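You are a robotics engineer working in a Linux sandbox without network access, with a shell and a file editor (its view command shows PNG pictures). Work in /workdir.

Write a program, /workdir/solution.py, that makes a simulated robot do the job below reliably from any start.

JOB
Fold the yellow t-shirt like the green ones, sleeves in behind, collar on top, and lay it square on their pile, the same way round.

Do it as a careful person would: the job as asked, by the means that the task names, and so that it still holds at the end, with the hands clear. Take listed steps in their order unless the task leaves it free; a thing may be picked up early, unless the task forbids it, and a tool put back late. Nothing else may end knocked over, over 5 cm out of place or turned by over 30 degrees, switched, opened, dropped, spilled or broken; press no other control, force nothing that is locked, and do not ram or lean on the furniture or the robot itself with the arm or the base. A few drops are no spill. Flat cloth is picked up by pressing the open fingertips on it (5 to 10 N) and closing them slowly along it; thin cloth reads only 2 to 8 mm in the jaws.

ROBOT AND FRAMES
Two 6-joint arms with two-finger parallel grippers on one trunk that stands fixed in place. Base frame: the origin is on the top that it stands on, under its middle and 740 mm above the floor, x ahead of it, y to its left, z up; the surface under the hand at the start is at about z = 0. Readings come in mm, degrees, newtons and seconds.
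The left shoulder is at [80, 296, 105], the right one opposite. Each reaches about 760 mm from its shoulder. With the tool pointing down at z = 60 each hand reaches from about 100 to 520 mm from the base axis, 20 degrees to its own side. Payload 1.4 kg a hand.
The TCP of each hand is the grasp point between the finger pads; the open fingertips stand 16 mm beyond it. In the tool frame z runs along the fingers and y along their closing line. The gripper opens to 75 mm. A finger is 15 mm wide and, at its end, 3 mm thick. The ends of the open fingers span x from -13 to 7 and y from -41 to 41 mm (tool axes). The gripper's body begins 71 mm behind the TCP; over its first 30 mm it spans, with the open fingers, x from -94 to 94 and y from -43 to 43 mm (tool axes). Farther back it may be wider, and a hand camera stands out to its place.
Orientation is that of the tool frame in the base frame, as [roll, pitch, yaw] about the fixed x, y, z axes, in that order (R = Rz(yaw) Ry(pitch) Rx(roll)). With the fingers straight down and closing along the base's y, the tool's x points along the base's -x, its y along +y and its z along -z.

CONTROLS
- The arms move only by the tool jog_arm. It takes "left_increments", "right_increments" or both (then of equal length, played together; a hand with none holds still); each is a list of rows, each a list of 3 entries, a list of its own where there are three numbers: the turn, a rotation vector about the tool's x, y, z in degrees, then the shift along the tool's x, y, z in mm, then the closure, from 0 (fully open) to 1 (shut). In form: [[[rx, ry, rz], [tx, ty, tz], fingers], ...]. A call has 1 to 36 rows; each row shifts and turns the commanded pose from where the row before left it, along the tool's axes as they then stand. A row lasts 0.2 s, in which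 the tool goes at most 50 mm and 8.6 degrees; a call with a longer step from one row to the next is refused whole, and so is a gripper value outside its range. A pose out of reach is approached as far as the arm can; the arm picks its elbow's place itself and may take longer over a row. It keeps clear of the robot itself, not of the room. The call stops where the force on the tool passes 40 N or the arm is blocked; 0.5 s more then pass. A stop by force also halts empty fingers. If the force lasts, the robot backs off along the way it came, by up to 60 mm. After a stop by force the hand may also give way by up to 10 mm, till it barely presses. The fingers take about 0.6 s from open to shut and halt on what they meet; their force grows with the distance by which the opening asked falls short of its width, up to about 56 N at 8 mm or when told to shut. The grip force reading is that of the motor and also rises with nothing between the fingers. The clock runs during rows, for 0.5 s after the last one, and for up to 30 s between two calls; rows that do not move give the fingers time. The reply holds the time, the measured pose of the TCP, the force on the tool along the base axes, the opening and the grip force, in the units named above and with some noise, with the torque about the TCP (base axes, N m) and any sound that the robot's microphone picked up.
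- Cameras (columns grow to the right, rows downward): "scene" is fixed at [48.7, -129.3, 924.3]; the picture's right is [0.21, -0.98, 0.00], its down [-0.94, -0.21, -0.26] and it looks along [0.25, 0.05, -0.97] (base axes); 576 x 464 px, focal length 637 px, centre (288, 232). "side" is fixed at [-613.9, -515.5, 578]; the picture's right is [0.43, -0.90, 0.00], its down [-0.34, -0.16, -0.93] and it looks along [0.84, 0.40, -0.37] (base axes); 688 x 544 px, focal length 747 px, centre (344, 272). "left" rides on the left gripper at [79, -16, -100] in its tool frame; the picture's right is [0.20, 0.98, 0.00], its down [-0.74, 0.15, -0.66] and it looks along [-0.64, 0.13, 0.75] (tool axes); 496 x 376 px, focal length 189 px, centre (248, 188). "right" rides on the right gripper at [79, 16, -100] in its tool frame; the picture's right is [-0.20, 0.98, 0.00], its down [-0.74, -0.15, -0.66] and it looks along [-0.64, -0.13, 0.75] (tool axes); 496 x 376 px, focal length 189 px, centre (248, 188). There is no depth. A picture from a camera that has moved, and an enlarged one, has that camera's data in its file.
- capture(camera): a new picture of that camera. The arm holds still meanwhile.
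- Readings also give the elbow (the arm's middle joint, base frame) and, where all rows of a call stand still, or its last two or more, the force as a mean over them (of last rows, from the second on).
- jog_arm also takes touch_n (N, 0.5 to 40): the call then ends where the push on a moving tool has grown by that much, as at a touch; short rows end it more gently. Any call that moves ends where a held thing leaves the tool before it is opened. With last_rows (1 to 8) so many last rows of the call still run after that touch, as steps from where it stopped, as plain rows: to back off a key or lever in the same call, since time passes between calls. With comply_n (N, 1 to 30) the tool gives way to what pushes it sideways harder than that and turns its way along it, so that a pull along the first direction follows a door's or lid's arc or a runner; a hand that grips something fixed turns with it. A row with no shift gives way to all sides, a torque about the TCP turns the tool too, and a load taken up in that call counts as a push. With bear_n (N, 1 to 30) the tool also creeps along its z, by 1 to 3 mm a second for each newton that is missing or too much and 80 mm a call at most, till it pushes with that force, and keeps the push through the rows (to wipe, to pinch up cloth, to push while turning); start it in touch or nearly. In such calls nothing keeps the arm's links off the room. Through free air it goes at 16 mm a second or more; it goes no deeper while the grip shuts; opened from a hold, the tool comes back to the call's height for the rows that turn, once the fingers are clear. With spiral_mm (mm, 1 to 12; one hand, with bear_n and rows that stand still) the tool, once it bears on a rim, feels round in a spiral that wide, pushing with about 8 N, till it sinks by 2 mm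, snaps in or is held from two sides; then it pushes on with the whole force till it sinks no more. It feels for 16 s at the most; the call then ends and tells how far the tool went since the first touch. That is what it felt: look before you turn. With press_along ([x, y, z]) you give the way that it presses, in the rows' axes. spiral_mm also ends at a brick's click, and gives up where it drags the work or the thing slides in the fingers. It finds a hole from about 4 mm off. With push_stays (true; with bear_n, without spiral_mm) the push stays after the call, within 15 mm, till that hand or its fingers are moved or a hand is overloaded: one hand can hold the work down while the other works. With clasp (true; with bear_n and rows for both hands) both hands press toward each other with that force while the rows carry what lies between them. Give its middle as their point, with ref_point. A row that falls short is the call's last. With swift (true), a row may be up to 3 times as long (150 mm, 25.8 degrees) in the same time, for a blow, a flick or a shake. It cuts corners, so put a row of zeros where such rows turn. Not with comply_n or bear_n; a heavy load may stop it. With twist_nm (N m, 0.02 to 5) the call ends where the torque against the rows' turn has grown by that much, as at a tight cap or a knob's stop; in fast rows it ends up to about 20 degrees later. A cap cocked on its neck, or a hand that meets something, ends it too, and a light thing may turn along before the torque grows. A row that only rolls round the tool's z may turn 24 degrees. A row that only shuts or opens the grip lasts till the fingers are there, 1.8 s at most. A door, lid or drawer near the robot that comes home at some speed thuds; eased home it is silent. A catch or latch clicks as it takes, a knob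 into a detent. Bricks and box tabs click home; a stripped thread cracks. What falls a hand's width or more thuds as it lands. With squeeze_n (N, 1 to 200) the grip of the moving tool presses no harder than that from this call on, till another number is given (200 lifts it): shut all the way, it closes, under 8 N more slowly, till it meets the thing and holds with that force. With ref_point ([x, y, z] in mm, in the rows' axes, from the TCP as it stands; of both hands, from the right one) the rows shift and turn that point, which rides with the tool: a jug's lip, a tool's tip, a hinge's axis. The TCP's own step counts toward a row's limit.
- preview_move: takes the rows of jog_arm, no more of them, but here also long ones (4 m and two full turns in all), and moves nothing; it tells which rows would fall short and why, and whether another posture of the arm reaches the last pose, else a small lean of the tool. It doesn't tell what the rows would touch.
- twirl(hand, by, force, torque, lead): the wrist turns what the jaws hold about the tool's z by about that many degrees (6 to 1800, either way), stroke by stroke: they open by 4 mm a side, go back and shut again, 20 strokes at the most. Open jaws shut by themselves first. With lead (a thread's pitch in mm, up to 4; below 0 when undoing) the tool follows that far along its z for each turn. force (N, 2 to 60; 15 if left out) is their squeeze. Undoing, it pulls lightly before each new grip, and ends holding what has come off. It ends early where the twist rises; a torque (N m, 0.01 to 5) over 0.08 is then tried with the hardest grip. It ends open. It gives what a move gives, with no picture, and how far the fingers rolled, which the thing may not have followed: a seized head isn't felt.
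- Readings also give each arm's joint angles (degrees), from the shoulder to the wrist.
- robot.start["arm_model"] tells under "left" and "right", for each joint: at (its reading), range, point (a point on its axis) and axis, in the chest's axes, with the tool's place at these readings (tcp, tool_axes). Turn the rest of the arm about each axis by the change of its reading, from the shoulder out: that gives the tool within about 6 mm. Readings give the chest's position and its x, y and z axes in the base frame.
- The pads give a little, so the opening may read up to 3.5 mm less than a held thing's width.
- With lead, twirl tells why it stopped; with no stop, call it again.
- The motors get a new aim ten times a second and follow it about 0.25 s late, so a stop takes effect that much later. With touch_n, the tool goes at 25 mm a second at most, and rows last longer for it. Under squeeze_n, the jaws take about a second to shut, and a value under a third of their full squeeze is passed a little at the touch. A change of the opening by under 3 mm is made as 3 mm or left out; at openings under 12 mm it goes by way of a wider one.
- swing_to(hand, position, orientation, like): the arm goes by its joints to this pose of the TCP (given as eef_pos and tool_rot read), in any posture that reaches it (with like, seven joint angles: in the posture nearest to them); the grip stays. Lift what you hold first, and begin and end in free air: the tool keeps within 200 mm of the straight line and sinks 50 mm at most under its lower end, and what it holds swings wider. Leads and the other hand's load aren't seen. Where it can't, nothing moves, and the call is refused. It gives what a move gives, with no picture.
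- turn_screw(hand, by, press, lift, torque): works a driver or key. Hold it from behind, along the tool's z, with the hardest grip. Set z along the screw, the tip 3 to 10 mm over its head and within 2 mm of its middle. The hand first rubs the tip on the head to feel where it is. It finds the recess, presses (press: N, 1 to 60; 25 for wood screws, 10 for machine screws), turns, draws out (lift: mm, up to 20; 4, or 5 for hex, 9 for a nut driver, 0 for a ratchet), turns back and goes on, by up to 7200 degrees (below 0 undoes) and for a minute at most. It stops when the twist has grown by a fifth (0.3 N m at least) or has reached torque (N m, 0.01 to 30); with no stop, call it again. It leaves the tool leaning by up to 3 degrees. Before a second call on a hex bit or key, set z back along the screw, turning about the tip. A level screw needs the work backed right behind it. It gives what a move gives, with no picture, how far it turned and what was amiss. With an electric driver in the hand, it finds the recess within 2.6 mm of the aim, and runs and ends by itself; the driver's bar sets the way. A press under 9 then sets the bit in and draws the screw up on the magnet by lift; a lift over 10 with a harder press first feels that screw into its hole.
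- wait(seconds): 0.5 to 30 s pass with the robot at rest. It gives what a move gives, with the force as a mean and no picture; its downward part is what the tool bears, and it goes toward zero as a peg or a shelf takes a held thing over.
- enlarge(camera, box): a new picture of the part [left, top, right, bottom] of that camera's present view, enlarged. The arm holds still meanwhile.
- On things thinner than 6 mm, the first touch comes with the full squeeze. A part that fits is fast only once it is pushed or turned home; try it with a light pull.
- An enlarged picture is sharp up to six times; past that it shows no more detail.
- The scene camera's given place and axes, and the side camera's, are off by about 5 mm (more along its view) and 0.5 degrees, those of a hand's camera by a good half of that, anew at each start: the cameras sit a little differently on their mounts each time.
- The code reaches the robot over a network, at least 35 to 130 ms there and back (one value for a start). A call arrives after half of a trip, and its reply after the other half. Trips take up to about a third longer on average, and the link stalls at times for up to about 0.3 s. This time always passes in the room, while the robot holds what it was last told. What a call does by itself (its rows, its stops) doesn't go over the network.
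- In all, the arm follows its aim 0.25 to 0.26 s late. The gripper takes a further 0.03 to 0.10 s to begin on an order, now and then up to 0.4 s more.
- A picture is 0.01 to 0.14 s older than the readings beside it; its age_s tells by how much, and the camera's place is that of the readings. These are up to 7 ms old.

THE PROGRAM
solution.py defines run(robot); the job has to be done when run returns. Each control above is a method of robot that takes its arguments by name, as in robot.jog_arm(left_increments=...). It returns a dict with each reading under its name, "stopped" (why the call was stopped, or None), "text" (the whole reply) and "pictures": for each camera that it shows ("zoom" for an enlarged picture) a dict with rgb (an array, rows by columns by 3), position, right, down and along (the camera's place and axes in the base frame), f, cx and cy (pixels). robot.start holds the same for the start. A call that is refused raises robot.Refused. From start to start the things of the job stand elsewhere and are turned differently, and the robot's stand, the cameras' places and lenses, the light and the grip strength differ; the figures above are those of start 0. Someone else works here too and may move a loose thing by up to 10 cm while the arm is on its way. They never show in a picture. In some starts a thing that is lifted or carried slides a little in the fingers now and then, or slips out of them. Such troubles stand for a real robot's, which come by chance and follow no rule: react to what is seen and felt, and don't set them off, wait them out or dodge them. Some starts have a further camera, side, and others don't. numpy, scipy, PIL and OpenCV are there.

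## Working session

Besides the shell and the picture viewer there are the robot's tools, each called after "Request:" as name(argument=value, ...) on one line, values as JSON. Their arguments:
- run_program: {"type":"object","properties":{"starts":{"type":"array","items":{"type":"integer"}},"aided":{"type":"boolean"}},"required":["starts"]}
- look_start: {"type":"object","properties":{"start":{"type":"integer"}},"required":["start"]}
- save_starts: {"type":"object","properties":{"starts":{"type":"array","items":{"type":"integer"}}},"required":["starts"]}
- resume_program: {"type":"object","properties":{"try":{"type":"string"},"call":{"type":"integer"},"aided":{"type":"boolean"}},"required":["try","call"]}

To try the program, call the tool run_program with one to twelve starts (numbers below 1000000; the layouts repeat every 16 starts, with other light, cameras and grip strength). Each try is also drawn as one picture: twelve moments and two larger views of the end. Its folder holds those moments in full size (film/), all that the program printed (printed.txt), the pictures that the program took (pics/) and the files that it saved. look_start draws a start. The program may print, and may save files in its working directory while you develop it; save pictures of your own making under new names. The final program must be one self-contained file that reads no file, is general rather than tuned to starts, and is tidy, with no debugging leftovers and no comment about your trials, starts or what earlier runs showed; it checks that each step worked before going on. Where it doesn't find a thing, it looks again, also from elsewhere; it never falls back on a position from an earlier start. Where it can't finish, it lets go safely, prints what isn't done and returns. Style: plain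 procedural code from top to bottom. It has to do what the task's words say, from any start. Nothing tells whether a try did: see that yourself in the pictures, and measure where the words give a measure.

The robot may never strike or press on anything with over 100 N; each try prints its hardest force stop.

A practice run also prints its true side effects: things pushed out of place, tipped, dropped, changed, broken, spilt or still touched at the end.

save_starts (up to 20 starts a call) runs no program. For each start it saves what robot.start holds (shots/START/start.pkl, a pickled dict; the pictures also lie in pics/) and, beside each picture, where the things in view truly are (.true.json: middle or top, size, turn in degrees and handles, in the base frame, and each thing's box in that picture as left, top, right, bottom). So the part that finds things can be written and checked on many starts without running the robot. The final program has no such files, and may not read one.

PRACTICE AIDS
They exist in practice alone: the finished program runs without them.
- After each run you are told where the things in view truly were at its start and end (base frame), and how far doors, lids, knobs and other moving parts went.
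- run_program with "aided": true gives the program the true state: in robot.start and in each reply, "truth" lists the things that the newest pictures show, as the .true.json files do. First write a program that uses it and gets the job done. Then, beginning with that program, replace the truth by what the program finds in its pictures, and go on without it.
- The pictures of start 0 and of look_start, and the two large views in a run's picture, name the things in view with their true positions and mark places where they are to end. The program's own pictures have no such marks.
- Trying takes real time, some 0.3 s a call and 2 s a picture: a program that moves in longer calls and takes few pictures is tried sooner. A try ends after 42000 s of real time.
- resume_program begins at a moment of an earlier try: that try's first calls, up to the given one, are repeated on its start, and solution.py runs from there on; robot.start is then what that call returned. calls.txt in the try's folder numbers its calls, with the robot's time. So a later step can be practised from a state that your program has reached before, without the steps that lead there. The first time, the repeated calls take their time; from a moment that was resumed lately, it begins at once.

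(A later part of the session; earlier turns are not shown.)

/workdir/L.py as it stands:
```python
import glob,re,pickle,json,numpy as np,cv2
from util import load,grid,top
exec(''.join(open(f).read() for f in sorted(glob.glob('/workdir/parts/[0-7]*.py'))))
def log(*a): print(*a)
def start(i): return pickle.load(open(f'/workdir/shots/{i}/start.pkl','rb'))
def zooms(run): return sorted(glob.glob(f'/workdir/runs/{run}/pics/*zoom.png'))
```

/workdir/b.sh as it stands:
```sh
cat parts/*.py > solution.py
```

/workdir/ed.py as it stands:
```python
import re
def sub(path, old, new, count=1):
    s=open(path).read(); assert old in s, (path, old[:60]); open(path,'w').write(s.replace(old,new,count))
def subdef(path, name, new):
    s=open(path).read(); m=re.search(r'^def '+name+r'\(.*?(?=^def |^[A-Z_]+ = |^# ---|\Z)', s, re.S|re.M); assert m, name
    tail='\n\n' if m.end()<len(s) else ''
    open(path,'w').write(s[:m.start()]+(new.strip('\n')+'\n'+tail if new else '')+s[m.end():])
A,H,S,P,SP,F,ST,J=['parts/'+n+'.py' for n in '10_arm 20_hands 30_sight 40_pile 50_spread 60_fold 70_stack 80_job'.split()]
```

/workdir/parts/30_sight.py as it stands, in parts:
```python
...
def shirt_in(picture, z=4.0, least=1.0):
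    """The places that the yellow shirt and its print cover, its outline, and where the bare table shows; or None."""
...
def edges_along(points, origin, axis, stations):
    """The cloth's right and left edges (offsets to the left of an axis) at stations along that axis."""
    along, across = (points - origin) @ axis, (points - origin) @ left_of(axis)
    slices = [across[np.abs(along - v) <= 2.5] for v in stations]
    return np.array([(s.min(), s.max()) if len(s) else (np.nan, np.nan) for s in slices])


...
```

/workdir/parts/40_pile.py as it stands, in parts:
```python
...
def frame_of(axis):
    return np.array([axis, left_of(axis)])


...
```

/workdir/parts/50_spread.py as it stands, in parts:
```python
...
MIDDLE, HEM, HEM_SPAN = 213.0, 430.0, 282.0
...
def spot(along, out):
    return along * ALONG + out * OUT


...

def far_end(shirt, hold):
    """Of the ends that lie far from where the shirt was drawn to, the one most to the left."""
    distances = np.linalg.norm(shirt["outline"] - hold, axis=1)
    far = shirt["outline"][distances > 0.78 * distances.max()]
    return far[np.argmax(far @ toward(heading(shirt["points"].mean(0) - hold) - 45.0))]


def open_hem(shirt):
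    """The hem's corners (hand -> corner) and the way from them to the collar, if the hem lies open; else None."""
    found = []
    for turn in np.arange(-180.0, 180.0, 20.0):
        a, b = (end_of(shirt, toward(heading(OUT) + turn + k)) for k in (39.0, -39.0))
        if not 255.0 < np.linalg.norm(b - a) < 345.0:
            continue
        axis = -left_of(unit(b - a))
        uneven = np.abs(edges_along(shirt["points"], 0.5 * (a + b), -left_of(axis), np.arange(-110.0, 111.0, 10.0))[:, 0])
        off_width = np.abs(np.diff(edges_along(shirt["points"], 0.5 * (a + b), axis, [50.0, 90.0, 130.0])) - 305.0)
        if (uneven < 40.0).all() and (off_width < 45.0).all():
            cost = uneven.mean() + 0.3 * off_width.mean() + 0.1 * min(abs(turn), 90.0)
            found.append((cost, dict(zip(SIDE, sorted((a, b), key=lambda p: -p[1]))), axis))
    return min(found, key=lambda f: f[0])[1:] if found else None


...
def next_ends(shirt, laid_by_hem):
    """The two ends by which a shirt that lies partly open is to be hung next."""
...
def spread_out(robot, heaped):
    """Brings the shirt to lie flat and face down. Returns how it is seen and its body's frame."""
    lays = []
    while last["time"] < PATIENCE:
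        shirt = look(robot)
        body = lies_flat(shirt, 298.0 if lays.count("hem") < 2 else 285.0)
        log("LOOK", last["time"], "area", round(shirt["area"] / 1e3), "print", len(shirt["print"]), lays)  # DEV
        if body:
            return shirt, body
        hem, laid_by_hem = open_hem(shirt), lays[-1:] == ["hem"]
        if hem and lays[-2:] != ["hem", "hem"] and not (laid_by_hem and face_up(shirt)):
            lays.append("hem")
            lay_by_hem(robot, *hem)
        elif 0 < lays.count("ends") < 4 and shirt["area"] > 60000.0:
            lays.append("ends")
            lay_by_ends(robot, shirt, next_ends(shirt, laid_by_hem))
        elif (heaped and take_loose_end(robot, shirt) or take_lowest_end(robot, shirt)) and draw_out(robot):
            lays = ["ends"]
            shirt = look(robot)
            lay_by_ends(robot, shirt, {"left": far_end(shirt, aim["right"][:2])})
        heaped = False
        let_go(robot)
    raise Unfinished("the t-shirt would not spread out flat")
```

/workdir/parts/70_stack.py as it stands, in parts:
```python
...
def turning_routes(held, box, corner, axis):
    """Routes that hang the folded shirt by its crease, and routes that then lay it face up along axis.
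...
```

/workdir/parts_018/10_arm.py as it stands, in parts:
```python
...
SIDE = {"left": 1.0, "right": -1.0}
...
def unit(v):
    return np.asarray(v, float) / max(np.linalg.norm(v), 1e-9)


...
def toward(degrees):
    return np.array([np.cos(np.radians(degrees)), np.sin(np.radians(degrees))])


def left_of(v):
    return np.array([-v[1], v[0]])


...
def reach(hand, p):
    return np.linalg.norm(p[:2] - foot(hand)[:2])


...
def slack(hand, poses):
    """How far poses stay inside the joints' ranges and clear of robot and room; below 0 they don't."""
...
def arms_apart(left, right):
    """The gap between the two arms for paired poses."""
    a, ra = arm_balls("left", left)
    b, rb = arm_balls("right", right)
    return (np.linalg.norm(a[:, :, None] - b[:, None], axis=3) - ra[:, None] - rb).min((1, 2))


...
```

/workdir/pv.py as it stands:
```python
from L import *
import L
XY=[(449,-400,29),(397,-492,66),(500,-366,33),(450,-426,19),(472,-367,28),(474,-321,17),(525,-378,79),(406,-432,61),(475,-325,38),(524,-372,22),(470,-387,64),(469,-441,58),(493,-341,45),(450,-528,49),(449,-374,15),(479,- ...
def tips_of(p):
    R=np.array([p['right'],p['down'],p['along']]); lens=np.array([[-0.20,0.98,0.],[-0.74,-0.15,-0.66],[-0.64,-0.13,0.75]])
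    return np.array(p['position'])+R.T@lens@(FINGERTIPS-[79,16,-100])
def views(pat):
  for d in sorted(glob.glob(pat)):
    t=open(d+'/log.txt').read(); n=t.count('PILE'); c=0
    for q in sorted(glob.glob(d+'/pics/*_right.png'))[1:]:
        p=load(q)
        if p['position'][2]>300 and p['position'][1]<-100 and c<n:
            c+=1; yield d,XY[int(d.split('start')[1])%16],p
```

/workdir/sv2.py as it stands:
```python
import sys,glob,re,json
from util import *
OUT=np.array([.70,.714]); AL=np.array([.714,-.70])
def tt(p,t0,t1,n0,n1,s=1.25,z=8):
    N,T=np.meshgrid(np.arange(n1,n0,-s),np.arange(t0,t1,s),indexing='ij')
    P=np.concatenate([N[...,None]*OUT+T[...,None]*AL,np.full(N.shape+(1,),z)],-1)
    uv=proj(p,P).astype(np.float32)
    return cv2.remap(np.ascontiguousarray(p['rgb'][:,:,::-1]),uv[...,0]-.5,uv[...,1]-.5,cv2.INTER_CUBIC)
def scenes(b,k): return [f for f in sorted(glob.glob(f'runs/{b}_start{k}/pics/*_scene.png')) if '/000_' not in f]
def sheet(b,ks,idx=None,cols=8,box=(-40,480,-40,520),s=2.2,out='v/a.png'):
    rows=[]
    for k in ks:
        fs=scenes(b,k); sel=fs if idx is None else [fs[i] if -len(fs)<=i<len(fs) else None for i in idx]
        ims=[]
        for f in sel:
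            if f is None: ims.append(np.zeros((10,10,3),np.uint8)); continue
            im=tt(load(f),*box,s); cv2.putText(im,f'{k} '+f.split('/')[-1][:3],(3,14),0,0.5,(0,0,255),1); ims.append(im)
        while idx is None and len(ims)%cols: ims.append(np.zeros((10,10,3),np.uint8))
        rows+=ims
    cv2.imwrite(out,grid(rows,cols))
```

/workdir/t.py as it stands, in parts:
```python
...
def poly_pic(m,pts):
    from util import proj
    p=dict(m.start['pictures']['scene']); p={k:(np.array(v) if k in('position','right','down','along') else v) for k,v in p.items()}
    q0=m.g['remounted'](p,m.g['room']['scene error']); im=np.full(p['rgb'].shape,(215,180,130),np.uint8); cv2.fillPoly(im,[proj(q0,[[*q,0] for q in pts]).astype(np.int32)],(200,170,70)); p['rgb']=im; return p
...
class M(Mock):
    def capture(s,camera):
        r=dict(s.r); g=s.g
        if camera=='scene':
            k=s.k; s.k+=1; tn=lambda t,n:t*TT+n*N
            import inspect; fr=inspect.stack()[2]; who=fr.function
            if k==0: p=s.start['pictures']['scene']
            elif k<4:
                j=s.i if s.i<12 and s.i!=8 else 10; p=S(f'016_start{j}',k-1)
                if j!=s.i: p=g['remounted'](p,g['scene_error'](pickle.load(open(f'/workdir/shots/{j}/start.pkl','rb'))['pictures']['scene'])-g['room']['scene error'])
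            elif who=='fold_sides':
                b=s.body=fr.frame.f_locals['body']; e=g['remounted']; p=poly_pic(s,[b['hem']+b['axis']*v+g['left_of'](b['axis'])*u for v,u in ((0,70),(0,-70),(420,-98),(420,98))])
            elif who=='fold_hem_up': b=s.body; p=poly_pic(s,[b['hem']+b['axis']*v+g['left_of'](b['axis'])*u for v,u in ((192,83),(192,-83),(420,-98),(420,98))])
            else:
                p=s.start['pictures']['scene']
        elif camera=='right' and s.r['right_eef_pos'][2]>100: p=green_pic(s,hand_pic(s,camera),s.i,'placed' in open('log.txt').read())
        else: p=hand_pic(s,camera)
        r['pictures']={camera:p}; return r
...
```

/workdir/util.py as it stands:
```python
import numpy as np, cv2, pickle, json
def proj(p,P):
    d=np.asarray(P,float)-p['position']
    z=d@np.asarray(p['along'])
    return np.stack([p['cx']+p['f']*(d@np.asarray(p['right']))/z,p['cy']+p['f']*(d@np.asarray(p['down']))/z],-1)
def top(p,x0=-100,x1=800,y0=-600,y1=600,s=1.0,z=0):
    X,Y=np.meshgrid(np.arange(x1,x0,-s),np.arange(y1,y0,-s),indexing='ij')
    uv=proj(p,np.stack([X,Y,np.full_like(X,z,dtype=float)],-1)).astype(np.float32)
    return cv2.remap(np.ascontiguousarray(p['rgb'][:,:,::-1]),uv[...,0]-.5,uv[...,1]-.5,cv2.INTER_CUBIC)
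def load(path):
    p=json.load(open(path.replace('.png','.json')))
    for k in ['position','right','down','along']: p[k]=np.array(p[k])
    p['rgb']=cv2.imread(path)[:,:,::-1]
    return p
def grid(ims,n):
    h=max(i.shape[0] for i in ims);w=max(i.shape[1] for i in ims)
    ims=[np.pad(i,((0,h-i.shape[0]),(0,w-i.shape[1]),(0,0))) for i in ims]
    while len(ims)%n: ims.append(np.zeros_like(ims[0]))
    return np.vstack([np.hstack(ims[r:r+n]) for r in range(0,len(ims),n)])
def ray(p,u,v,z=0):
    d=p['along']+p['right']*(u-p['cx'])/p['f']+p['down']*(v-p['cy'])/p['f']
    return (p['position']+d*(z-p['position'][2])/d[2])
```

View /workdir/v/a.png

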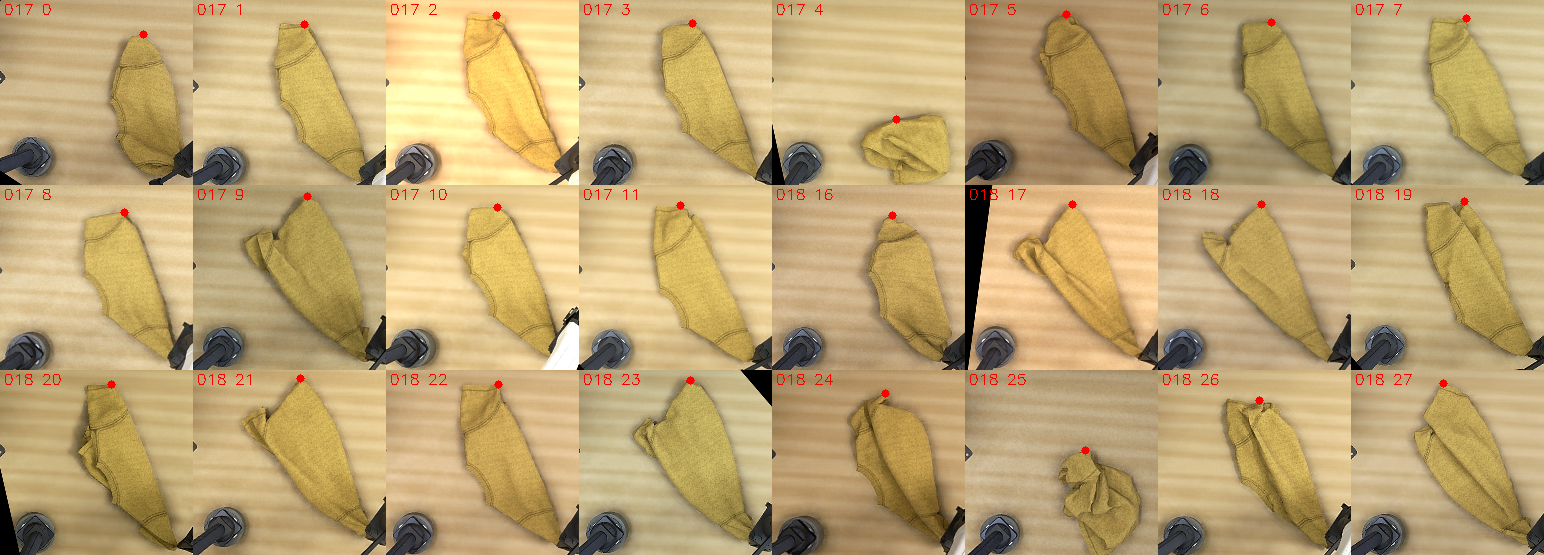

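```bash
cd /workdir && python - <<'E'
from ed import *
sub(SP,'- hold) - 45.0))]','- hold) + 45.0))]')
E
sh b.sh; python - <<'E'
from L import *
from sv2 import scenes, tt, AL
import L
L.log=lambda *a:None
ims=[]
def px(q,box,s): return (int((q@AL-box[0])/s),int((box[3]-q@OUT)/s))
for b,ks in (('017',range(12)),('018',range(16,28))):
  for k in ks:
    d=f'runs/{b}_start{k}'; f=scenes(b,k)[1]
    p=load(f); s=shirt_in(p); box=(-80,420,-60,420)
    e=far_end(s,spot(371,-21)); inw=unit(s["points"][np.linalg.norm(s["points"] - e, axis=1) < 60.0].mean(0) - e)
    im=tt(p,*box,2.6); cv2.circle(im,px(e+22*inw,box,2.6),3,(0,0,255),-1); cv2.putText(im,f'{b} {k}',(3,14),0,0.5,(0,0,255),1); ims.append(im)
a=grid(ims,8)
ims=[]
for b,k in (('017',4),('018',23),('018',25),('018',27),('017',8)):
    for f in scenes(b,k)[2:10]:
        p=load(f); s=shirt_in(p); box=(-80,500,-60,520); im=tt(p,*box,3.0)
        h=open_hem(s)
        pts=h[0] if h else next_ends(s,False)
        for hand,q in pts.items(): cv2.circle(im,px(q,box,3.0),5 if h else 3,(255,0,0) if hand=='left' else (0,0,255),-1)
        cv2.putText(im,f'{b} {k} {round(s["area"]/1e3)}'+(' HEM' if h else ''),(3,14),0,0.5,(0,0,255),1); ims.append(im)
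cv2.imwrite('v/a.png',a); cv2.imwrite('v/b.png',grid(ims,8))
E
```

```text
(no output)
```

View /workdir/v/a.png

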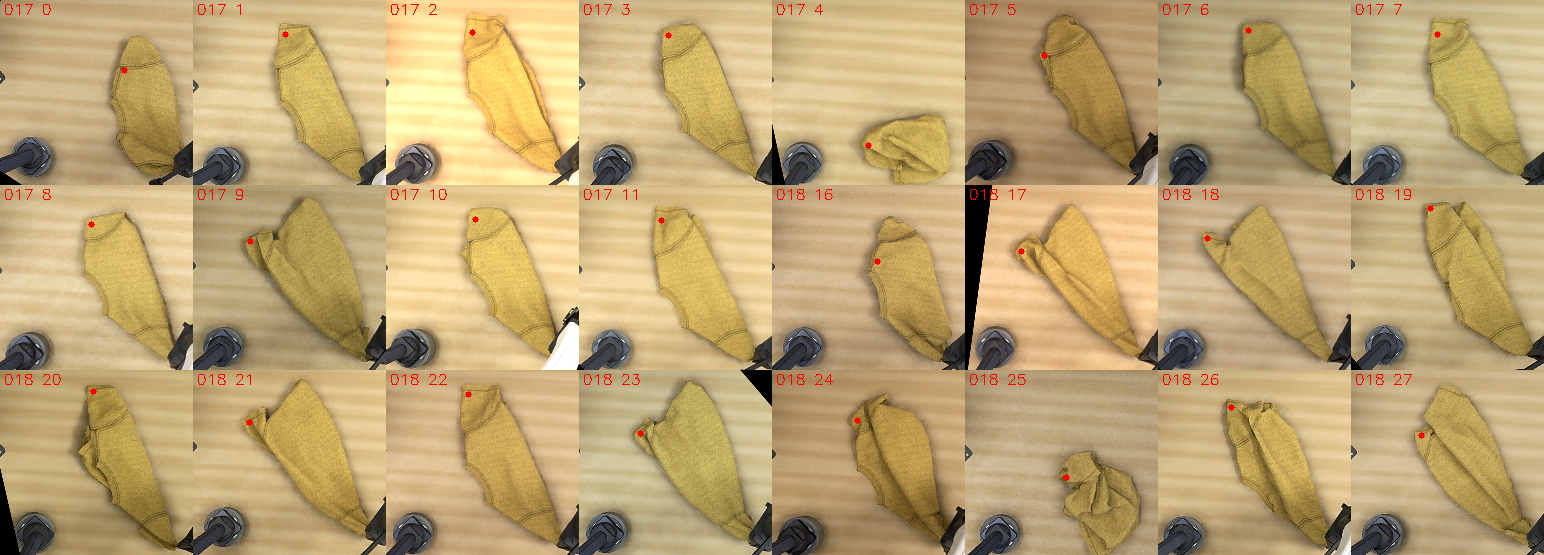

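View /workdir/v/b.png

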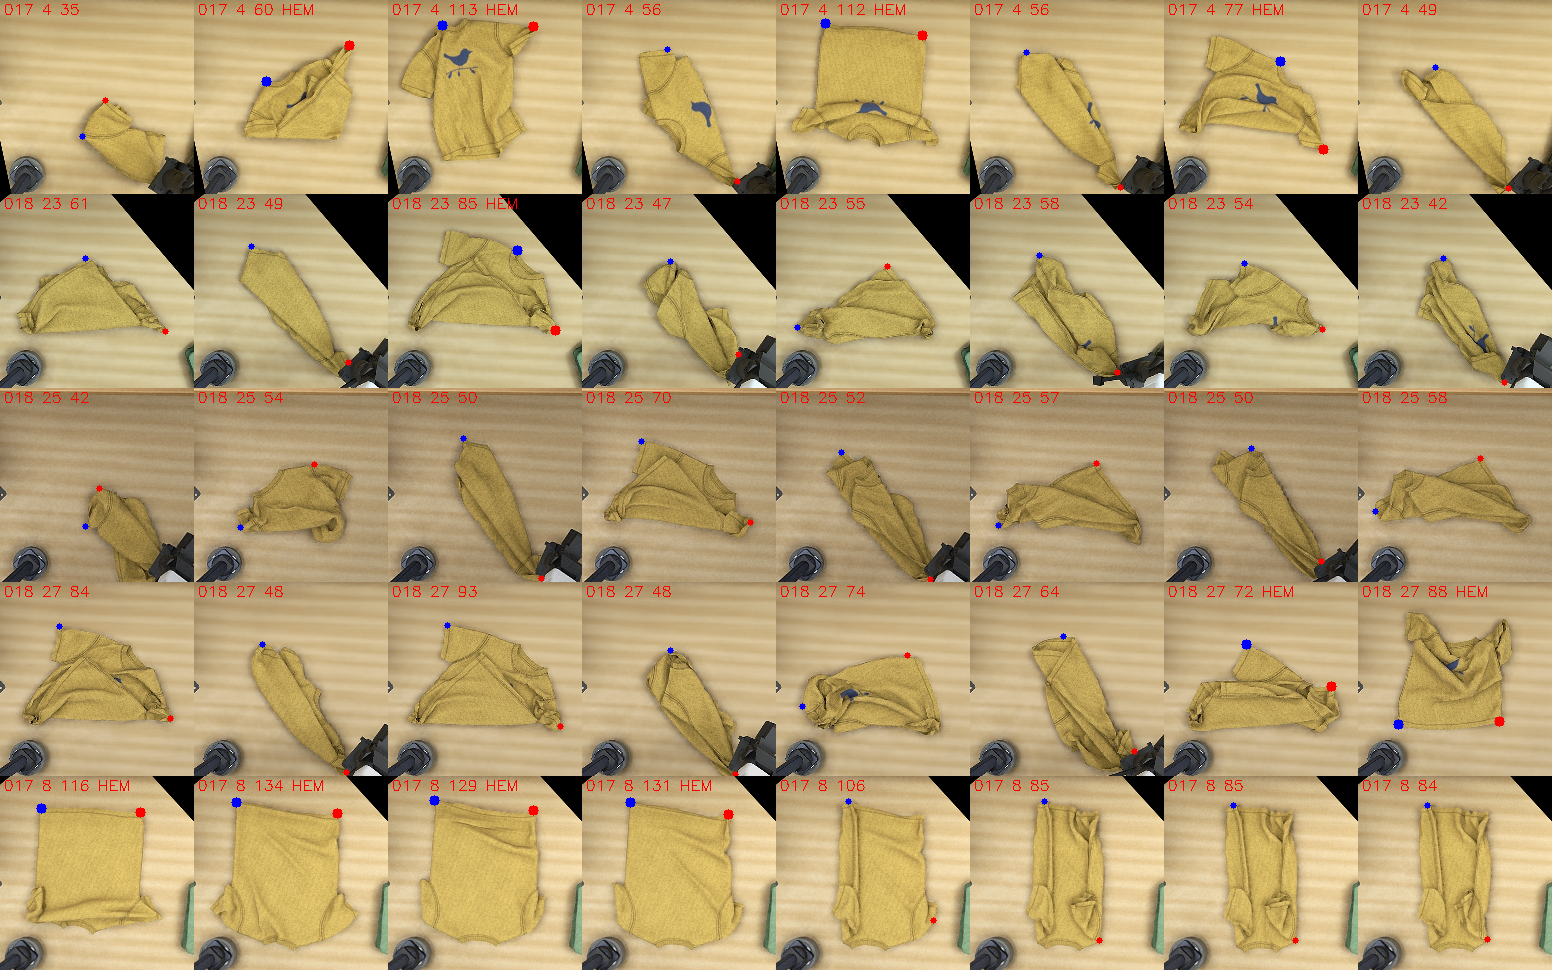

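```bash
cd /workdir && python - <<'E'
from ed import *
subdef(SP,'far_end','''
def far_end(shirt, hold):
    """Of the ends that lie far from where the shirt was drawn to, the one most to the left."""
    distances = np.linalg.norm(shirt["outline"] - hold, axis=1)
    ends = shirt["outline"][(distances == ndimage.maximum_filter1d(distances, 21, mode="wrap")) & (distances > 0.78 * distances.max())]
    return ends[np.argmax(ends @ left_of(shirt["points"].mean(0) - hold))]
''')
sub(SP,'''        off_width = np.abs(np.diff(edges_along(shirt["points"], 0.5 * (a + b), axis, [50.0, 90.0, 130.0])) - 305.0)
        if (uneven < 40.0).all() and (off_width < 45.0).all():
            cost = uneven.mean() + 0.3 * off_width.mean() + 0.1 * min(abs(turn), 90.0)''','''        askew = np.abs(edges_along(shirt["points"], 0.5 * (a + b), axis, [50.0, 90.0, 130.0]) - [-153.0, 153.0])
        if (uneven < 35.0).all() and (askew < 45.0).all():
            cost = uneven.mean() + 0.5 * askew.mean() + 0.1 * min(abs(turn), 90.0)''')
sub(SP,'shirt["area"] > 60000.0','shirt["area"] > 50000.0')
E
sh b.sh; python - <<'E'
from L import *
from sv2 import scenes, tt, AL
import L
L.log=lambda *a:None
ims=[]
def px(q,box,s): return (int((q@AL-box[0])/s),int((box[3]-q@OUT)/s))
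for b,ks in (('017',range(12)),('018',range(16,28))):
  for k in ks:
    d=f'runs/{b}_start{k}'; f=scenes(b,k)[1]
    p=load(f); s=shirt_in(p); box=(-80,420,-60,420)
    e=far_end(s,spot(371,-21)); inw=unit(s["points"][np.linalg.norm(s["points"] - e, axis=1) < 60.0].mean(0) - e)
    im=tt(p,*box,2.6); cv2.circle(im,px(e+22*inw,box,2.6),3,(0,0,255),-1); cv2.putText(im,f'{b} {k}',(3,14),0,0.5,(0,0,255),1); ims.append(im)
fs=[(b,k,scenes(b,k)[2]) for b,ks in (('017',range(12)),('018',range(16,28))) for k in ks]
fs+=[(b,k,scenes(b,k)[i]) for b,k,i in (('017',4,3),('017',4,4),('017',4,6),('017',4,8),('018',23,4),('018',27,8),('018',27,9),('018',27,4))]
for b,k,f in fs:
        p=load(f); s=shirt_in(p); box=(-80,500,-60,520); im=tt(p,*box,3.0)
        h=open_hem(s)
        pts=h[0] if h else next_ends(s,False)
        for hand,q in pts.items(): cv2.circle(im,px(q,box,3.0),5 if h else 3,(255,0,0) if hand=='left' else (0,0,255),-1)
        cv2.putText(im,f'{b} {k} {round(s["area"]/1e3)}'+(' HEM' if h else ''),(3,14),0,0.5,(0,0,255),1); ims.append(im)
cv2.imwrite('v/a.png',grid(ims,8))
E
```

```text
(no output)
```

View /workdir/v/a.png

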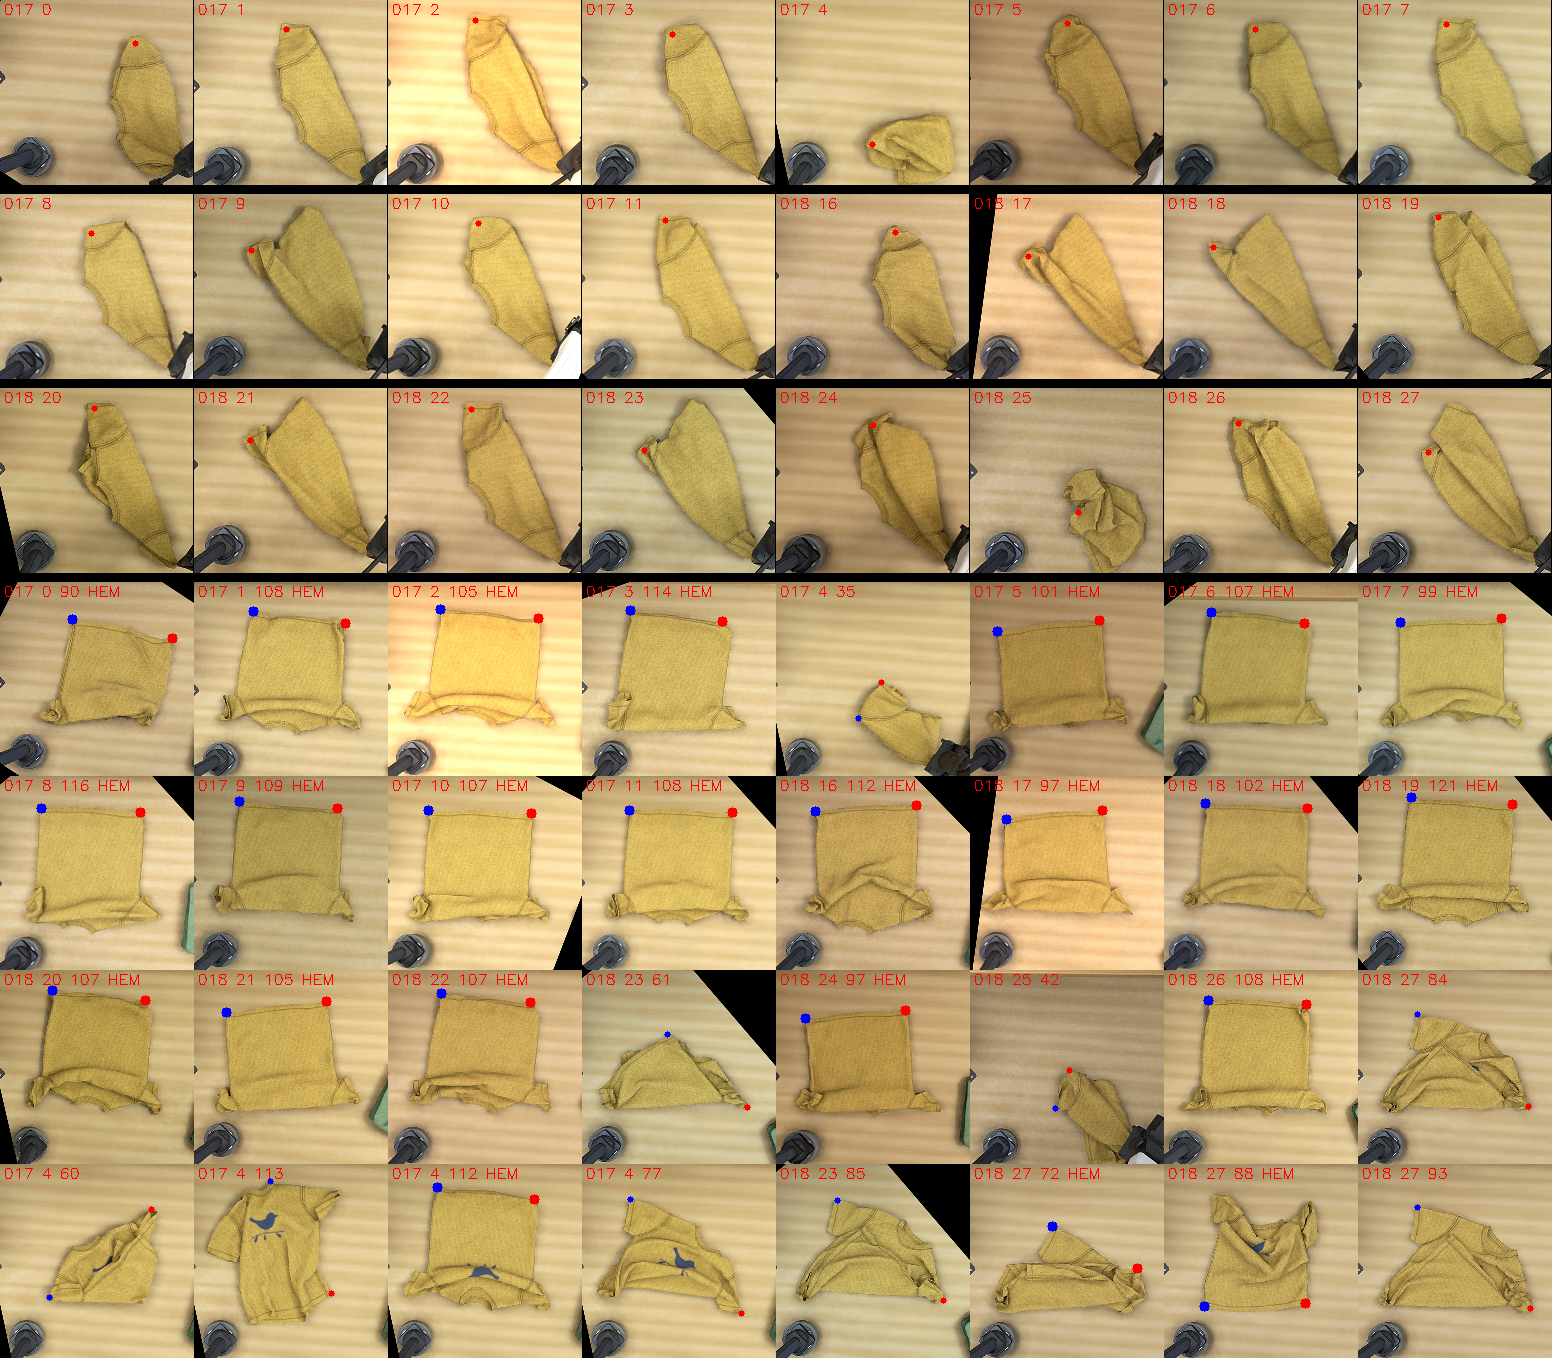

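```bash
cd /workdir && python - <<'E'
from ed import *
sub(SP,'return min(found, key=lambda f: f[0])[1:] if found else None','return min(found, key=lambda f: f[0])[1:] if found and shirt["area"] > 80000.0 else None')
s=open('t.py').read()
a=s.index("            k=s.k; s.k+=1"); b=s.index("        elif camera=='right' and")
s=s[:a]+'''            import inspect; st=inspect.stack(); names=[f.function for f in st]; j=[16,17,18,19,21,22,24,26][s.i%8]
            loc=lambda n: st[names.index(n)].frame.f_locals
            if 'spread_out' in names:
                k=s.k; s.k+=1; fs=sorted(glob.glob(f'/workdir/runs/018_start{j}/pics/*_scene.png'))
                p=g['remounted'](load(fs[min(k,3)+1]),g['scene_error'](load(fs[0]))-g['room']['scene error']); s.flat=p; s.n=0
            elif 'fold_up' in names:
                b=loc('fold_up')['body']; P=lambda l: poly_pic(s,[b['hem']+b['axis']*v+g['left_of'](b['axis'])*u for v,u in l])
                if 'fold_sides' in names:
                    e=8*('draw_to_crease' in names)
                    p=P(((0,155),(0,-78-e),(420,-85-e),(420,100),(370,190),(290,200),(270,155))) if s.n==0 else P(((0,78+e),(0,-78),(420,-85),(420,85+e)))
                    s.n+=not e
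                else: p=P(((194-8*('draw_to_crease' in names),85),(194-8*('draw_to_crease' in names),-85),(420,-88),(420,88)))
            else: p=s.start['pictures']['scene']
'''+s[b:]
s=s.replace("'placed' in open('log.txt').read())","'tow' in open('log.txt').read())")
open('t.py','w').write(s)
E
sh b.sh; python t.py 'REACH,ARMS,NO GRIP,UNFIN,FINAL,TURN,FAULT,HALF,past,pinch,half,BAD' 1 2>&1 | tail -30
```

```text
The t-shirt lies folded on the pile.
== 1 T 131.4 cpu 5.0
  pinch 8.2 r [165,-173,16,-10,0,0] e[0,0,0] gap 2
  pinch 19.8 l [227,131,3,0,0,-68] e[0,0,15] gap 2
  pinch 38.2 l [290,231,3,0,0,22] e[0,0,15] gap 2 r [485,62,3,35,-2,3] e[0,0,28] gap 2
  pinch 56.4 l [340,237,3,0,0,-41] e[0,0,17] gap 2 r [105,56,3,-8,6,39] e[0,0,20] gap 2
  past 58.6 [7, 7, 7, 6, 7, 8, 7, 6, 7, 6, 6, 7, 6, 7, 6, 7, 6, 6] [14. 13.]
  past 59.4 [7, 7, 7, 6, 7, 8, 7, 6, 7, 6, 6, 7, 6, 7, 6, 7, 6, 6] [14. 13.]
  pinch 71.0 l [513,60,3,23,19,-38] e[0,0,27] gap 2 r [313,-198,3,0,0,-22] e[0,0,17] gap 2
  past 73.4 [7, 7, 7, 7, 7, 8, 8, 8, 8, 8, 7, 8, 7, 7, 7, 7, 7, 7] [15. 14.]
  past 74.4 [7, 7, 7, 7, 7, 8, 8, 8, 8, 8, 7, 8, 7, 7, 7, 7, 7, 7] [15. 14.]
HALF 79.4 1 190 2 77 20 78
  pinch 86.4 l [382,190,3,37,-17,22] e[0,0,20] gap 2 r [458,100,3,34,8,-11] e[0,0,29] gap 2
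  past 89.6 [4, 4, 4, 3, 4, 4, 4, 3, 3, 3, 4, 4] [7. 7.]
  past 90.6 [4, 4, 4, 3, 4, 4, 4, 3, 3, 3, 4, 4] [7. 7.]
  half 90.6 l [182,-2,33,3,25,-27] e[0,0,0] gap 2 r [267,-96,33,22,19,-4] e[0,0,0] gap 2
  pinch 108.2 l [230,68,3,25,4,-8] e[0,0,17] gap 2 r [324,-45,3,0,25,89] e[0,0,21] gap 2
TURN 240.0 66 [ 0.  0.  3.  3. 22.] [[341, -110, 293, 47, 15, -27], [472, -168, 293, 40, 19, 38], [248, -318, 66, 48, 13, -50], [379, -377, 76, 4, 20, 11]]
FINAL [-7. 10.] -1 [202. 168.]
FAULT the t-shirt is not folded neatly to the size of the others
```

```bash
cd /workdir && (python t.py 'REACH,ARMS,NO GRIP,UNFIN,TURN,BAD' 0 2 3 4 5 6 7 8 > /tmp/o1.txt 2>&1 & python t.py 'REACH,ARMS,NO GRIP,UNFIN,TURN,BAD' 9 10 11 12 13 14 15 > /tmp/o2.txt 2>&1; wait); cat /tmp/o1.txt /tmp/o2.txt | grep -v lies
```

```text
== 0 T 132.2 cpu 5.2
TURN 460.0 29 [-51. -82.   7.  21.  -2.] [[739, 131, 293, 72, -4, 48], [807, 5, 293, 104, 5, 83], [539, 21, 66, 35, 3, 27], [607, -104, 76, 36, 31, 91]]
REACH left -3.0 [693.  42. 293.  76.  -3.  40.   1.]
TURN 460.0 22 [-103. -278.    7.    1.  -32.] [[868, 121, 293, 102, -8, 56], [923, -12, 293, 101, 10, 86], [657, 35, 66, 49, 1, 41], [712, -99, 76, 58, 21, 92]]
REACH left -20.2 [766. -27. 293. 106.  -7.  43.   1.]
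REACH right -38.7 [ 821. -160.  293.  106.   10.   78.    1.]
REACH left -14.3 [759. -30. 271.  99.  -6.  43.   1.]
REACH right -21.1 [ 814. -163.  272.  105.   10.   78.    1.]
== 2 T 130.0 cpu 5.1
TURN 460.0 33 [ -75. -155.    6.   20.    1.] [[755, 183, 293, 69, 0, 47], [832, 65, 293, 105, 0, 81], [564, 58, 66, 35, 3, 27], [641, -60, 76, 50, 32, 88]]
== 3 T 128.2 cpu 5.1
TURN 460.0 19 [ -68. -148.   13.    4.  -35.] [[827, 44, 293, 105, -8, 53], [873, -91, 293, 104, 10, 85], [611, -29, 66, 49, 3, 38], [657, -165, 76, 40, 21, 91]]
== 4 T 129.4 cpu 5.3
TURN 460.0 28 [ -71. -142.    8.   19.   -2.] [[768, 160, 293, 72, -4, 51], [835, 33, 293, 105, 5, 86], [566, 54, 66, 32, 2, 33], [633, -73, 76, 40, 26, 93]]
== 5 T 128.2 cpu 5.0
TURN 460.0 17 [-106. -255.   11.    6.  -22.] [[863, 139, 292, 92, -9, 62], [905, 3, 292, 102, 10, 92], [647, 72, 66, 55, -2, 48], [689, -64, 76, 52, 18, 100]]
== 6 T 130.6 cpu 5.1
TURN 460.0 79 [ 2.  0.  6. 53. 35.] [[294, 179, 292, 35, 4, -15], [434, 152, 292, 59, 13, 60], [251, -43, 66, 10, 43, -53], [391, -70, 76, 4, 42, 47]]
Not done: the pile of green t-shirts can't be seen
== 7 T 109.0 cpu 3.8
TURN 120.0 50 [1. 3. 9. 1. 5.] [[516, -101, 292, 65, 0, -1], [625, -193, 292, 59, 15, 47], [370, -275, 66, 52, 19, -23], [479, -367, 76, 11, 17, 30]]
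UNFINISHED the pile of green t-shirts can't be seen
== 8 T 130.2 cpu 4.2
TURN 100.0 38 [2. 0. 8. 6. 1.] [[560, -100, 292, 69, -3, 13], [648, -212, 292, 61, 13, 59], [382, -239, 66, 47, 20, -7], [469, -352, 76, 11, 17, 47]]
== 9 T 130.8 cpu 5.3

== 10 T 127.2 cpu 4.4
TURN 160.0 64 [ 2.  0.  7.  1. 17.] [[439, -86, 293, 53, 10, -17], [566, -148, 293, 52, 20, 37], [339, -291, 66, 50, 15, -40], [466, -353, 76, 7, 19, 18]]
== 11 T 131.0 cpu 4.6
TURN 200.0 58 [ 0.  2.  6.  1. 13.] [[465, -99, 292, 57, 5, -11], [586, -175, 292, 54, 18, 42], [344, -291, 66, 52, 17, -33], [465, -367, 76, 8, 18, 24]]
== 12 T 127.8 cpu 4.5
TURN 100.0 45 [2. 0. 9. 1. 2.] [[549, -104, 293, 68, -2, 5], [650, -205, 293, 63, 16, 53], [388, -265, 66, 52, 19, -15], [489, -366, 76, 12, 16, 39]]
== 13 T 133.8 cpu 4.9
TURN 280.0 49 [ 2.  0. 10.  1.  5.] [[518, -107, 293, 65, 0, 0], [625, -201, 293, 59, 15, 48], [367, -278, 66, 53, 19, -22], [475, -372, 76, 11, 17, 32]]
== 14 T 130.0 cpu 5.1
TURN 460.0 15 [-101. -196.    6.    3.  -37.] [[858, 72, 293, 107, -9, 60], [895, -68, 293, 102, 10, 91], [637, 13, 66, 46, -1, 46], [674, -126, 76, 43, 18, 98]]
== 15 T 128.6 cpu 4.2
TURN 120.0 50 [1. 3. 9. 1. 5.] [[516, -101, 292, 65, 0, -1], [625, -193, 292, 59, 15, 47], [370, -275, 66, 52, 19, -23], [479, -367, 76, 11, 17, 30]]
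```

```bash
cd /workdir && python t.py 'PILE' 7 | head -8; python - <<'E'
from L import *
import L
from pv import XY
held={'left':np.array([230,68,3,25,4,-8,1.]),'right':np.array([324,-45,3,0,25,89,1.])}
box={'axis':-OUT,'size':np.array([226,176.])}
grip=np.array([105,72.])
for k in (0,2,3,5,9,14,6,1):
    x,y,a=XY[k]; axis=toward(a); fr=frame_of(axis); home=np.array([x,y])-grip@fr; print(k,XY[k])
    for way in (0,40,60,100,140,200,260,320):
        hang,lay=turning_routes(held,box,home+way*unit(grip@fr),axis)
        poses={h:np.array(hang[h][2:]+lay[h]) for h in SIDE}
        print('   ',way,[round(slack(h,poses[h]).min()) for h in SIDE],round(arms_apart(poses['left'],poses['right']).min()),'reach',round(reach('left',poses['left'][2])),round(reach('left',poses['left'][-1])),'tilt',poses['left'][2:,3].round(),poses['right'][2:,3].round())
E
```

```text
The t-shirt lies folded on the pile.
== 7 T 132.8 cpu 4.7
PILE 99.0 [ 407.4 -433.4   60.7   -0.1   -0.3    0. ] 0.9 True
PILE 102.0 [ 406.1 -429.9   60.9    0.4   -0.    -0.5] 0.9 True
0 (449, -400, 29)
    0 [-7, 0] 41 reach 731 728 tilt [93. 90. 72. 74. 72.] [53. 50. 22.  9. 10.]
    40 [0, 0] 37 reach 716 702 tilt [87. 84. 67. 65. 67.] [54. 51. 22. 10. 12.]
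    60 [3, 0] 37 reach 708 689 tilt [85. 82. 67. 63. 64.] [54. 51. 22. 11. 12.]
    100 [4, 1] 38 reach 696 665 tilt [82. 79. 60. 58. 56.] [55. 55. 23. 12. 14.]
    140 [3, 1] 37 reach 685 642 tilt [78. 75. 58. 52. 51.] [58. 55. 24. 13. 15.]
    200 [1, 1] 37 reach 673 611 tilt [75. 72. 54. 47. 45.] [65. 62. 29. 11. 12.]
    260 [1, 1] 36 reach 666 584 tilt [73. 70. 51. 43. 39.] [70. 67. 34. 15. 12.]
    320 [1, 1] 37 reach 665 563 tilt [73. 70. 48. 36. 34.] [77. 77. 42. 25. 13.]
2 (500, -366, 33)
    0 [-5, 1] 40 reach 730 725 tilt [90. 90. 72. 71. 72.] [59. 56. 28. 13. 11.]
    40 [0, 1] 37 reach 714 699 tilt [87. 84. 67. 66. 67.] [60. 60. 28. 14. 12.]
    60 [0, 1] 38 reach 707 686 tilt [84. 81. 66. 63. 62.] [64. 61. 28. 14. 13.]
    100 [1, 1] 37 reach 695 662 tilt [82. 79. 59. 58. 56.] [64. 61. 32. 15. 14.]
    140 [1, 1] 37 reach 684 639 tilt [78. 75. 56. 53. 52.] [67. 64. 34. 16. 16.]
    200 [1, 1] 39 reach 673 609 tilt [75. 72. 53. 45. 45.] [74. 71. 38. 22. 12.]
    260 [0, 1] 36 reach 667 583 tilt [73. 70. 51. 41. 37.] [79. 76. 43. 28. 15.]
    320 [-7, 1] 37 reach 666 562 tilt [73. 70. 48. 38. 34.] [95. 92. 50. 35. 22.]
3 (450, -426, 19)
    0 [-17, 0] 38 reach 777 734 tilt [113. 113.  83.  77.  76.] [51. 51. 22. 10. 12.]
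    40 [-5, 1] 38 reach 767 713 tilt [113. 107.  77.  71.  71.] [54. 51. 23. 12. 13.]
    60 [-2, 1] 39 reach 763 704 tilt [110. 104.  75.  69.  68.] [55. 52. 23. 12. 14.]
    100 [1, 1] 38 reach 757 686 tilt [103.  97.  72.  64.  63.] [58. 55. 24. 13. 15.]
    140 [4, 1] 38 reach 752 670 tilt [100.  97.  70.  62.  58.] [61. 58. 27. 14. 17.]
    200 [3, 1] 38 reach 749 649 tilt [97. 94. 66. 57. 53.] [67. 64. 31. 15. 16.]
    260 [1, 1] 36 reach 751 634 tilt [97. 94. 62. 54. 50.] [74. 74. 37. 20. 16.]
    320 [3, 0] 37 reach 758 625 tilt [103. 100.  62.  53.  45.] [86. 83. 44. 25. 17.]
5 (474, -321, 17)
    0 [1, 1] 38 reach 719 644 tilt [85. 85. 60. 55. 53.] [52. 49. 18. 14. 14.]
    40 [3, 1] 36 reach 716 629 tilt [85. 82. 59. 53. 49.] [55. 52. 19. 14. 15.]
    60 [2, 1] 40 reach 715 622 tilt [85. 82. 60. 49. 48.] [55. 52. 23. 13. 14.]
    100 [4, 1] 37 reach 715 609 tilt [85. 82. 57. 48. 43.] [59. 59. 23. 12. 15.]
    140 [1, 1] 38 reach 717 599 tilt [85. 82. 56. 46. 39.] [65. 62. 28. 13. 15.]
    200 [3, 1] 37 reach 724 590 tilt [88. 85. 56. 45. 37.] [74. 71. 35. 16. 17.]
    260 [-11, 1] 36 reach 737 586 tilt [87. 84. 54. 42. 36.] [87. 84. 45. 27. 19.]
    320 [-38, -34] 39 reach 753 588 tilt [87. 84. 57. 43. 37.] [105. 102.  55.  37.  23.]
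9 (524, -372, 22)
    0 [-18, 1] 38 reach 778 721 tilt [111. 111.  81.  75.  71.] [64. 61. 29. 12. 14.]
    40 [-8, 0] 37 reach 771 702 tilt [111. 113.  75.  70.  66.] [64. 61. 32. 16. 15.]
    60 [-3, 1] 40 reach 768 694 tilt [111. 108.  75.  67.  67.] [68. 65. 33. 16. 16.]
    100 [0, 1] 39 reach 764 679 tilt [108. 102.  71.  65.  62.] [71. 68. 37. 17. 17.]
    140 [2, 1] 37 reach 762 665 tilt [106. 101.  67.  60.  57.] [73. 75. 38. 20. 18.]
    200 [0, 0] 38 reach 763 649 tilt [106. 103.  68.  58.  54.] [83. 83. 45. 27. 17.]
    260 [-9, -6] 40 reach 769 638 tilt [106. 103.  66.  54.  49.] [107. 104.  54.  36.  24.]
    320 [-35, -71] 36 reach 779 633 tilt [99. 96. 66. 54. 47.] [104. 104.  64.  43.  32.]
14 (449, -374, 15)
    0 [3, 1] 40 reach 746 679 tilt [98. 95. 69. 63. 60.] [49. 46. 17. 12. 15.]
    40 [0, 1] 36 reach 741 662 tilt [94. 91. 67. 58. 58.] [52. 49. 18. 13. 16.]
    60 [1, 1] 37 reach 739 654 tilt [94. 91. 64. 59. 56.] [52. 52. 21. 14. 17.]
    100 [0, 1] 36 reach 737 641 tilt [91. 91. 64. 54. 50.] [55. 55. 21. 14. 15.]
    140 [1, 1] 37 reach 738 629 tilt [91. 91. 60. 53. 49.] [62. 59. 26. 13. 15.]
    200 [2, 1] 38 reach 743 617 tilt [94. 91. 59. 51. 45.] [68. 65. 31. 14. 17.]
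    260 [1, 1] 38 reach 752 610 tilt [96. 93. 59. 48. 41.] [77. 74. 38. 20. 17.]
    320 [-17, 1] 36 reach 766 609 tilt [99. 96. 62. 49. 42.] [96. 93. 48. 30. 19.]
6 (525, -378, 79)
    0 [-190, 1] -16 reach 680 849 tilt [80. 77. 88. 97. 94.] [57. 54. 36. 31. 30.]
    40 [-60, 1] -4 reach 641 809 tilt [71. 68. 78. 86. 92.] [54. 54. 33. 27. 28.]
    60 [-29, 0] 1 reach 621 789 tilt [69. 66. 68. 80. 92.] [55. 52. 32. 25. 22.]
    100 [0, 1] 15 reach 583 749 tilt [60. 57. 60. 66. 74.] [53. 53. 30. 20. 18.]
    140 [4, 1] 26 reach 545 709 tilt [54. 51. 51. 54. 62.] [54. 51. 26. 16. 13.]
    200 [4, 1] 29 reach 488 649 tilt [46. 43. 40. 42. 47.] [52. 49. 25. 14.  6.]
    260 [1, 1] 27 reach 431 589 tilt [39. 36. 30. 30. 35.] [53. 50. 26. 12.  4.]
    320 [1, 0] 20 reach 376 529 tilt [34. 32. 24. 19. 23.] [55. 51. 24. 11. -0.]
1 (397, -492, 66)
    0 [-187, 1] -2 reach 719 884 tilt [ 87.  84. 101.  96.  92.] [42. 39. 23. 18. 15.]
    40 [-117, 1] 9 reach 681 844 tilt [78. 78. 80. 96. 92.] [40. 39. 21. 13. 10.]
    60 [-84, 1] 17 reach 662 824 tilt [75. 72. 74. 96. 92.] [39. 36. 18. 10.  8.]
    100 [-21, 0] 22 reach 623 784 tilt [67. 67. 65. 75. 92.] [40. 37. 16.  8.  3.]
    140 [4, 1] 9 reach 585 744 tilt [61. 58. 56. 63. 74.] [38. 35. 14.  4. -2.]
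    200 [1, 1] 17 reach 529 684 tilt [51. 48. 45. 48. 56.] [39. 36. 16.  3.  1.]
    260 [4, 1] 33 reach 474 624 tilt [44. 41. 36. 36. 41.] [37. 37. 13.  1.  5.]
    320 [1, 1] 28 reach 420 565 tilt [37. 36. 25. 25. 30.] [38. 37. 17. -0.  4.]
```

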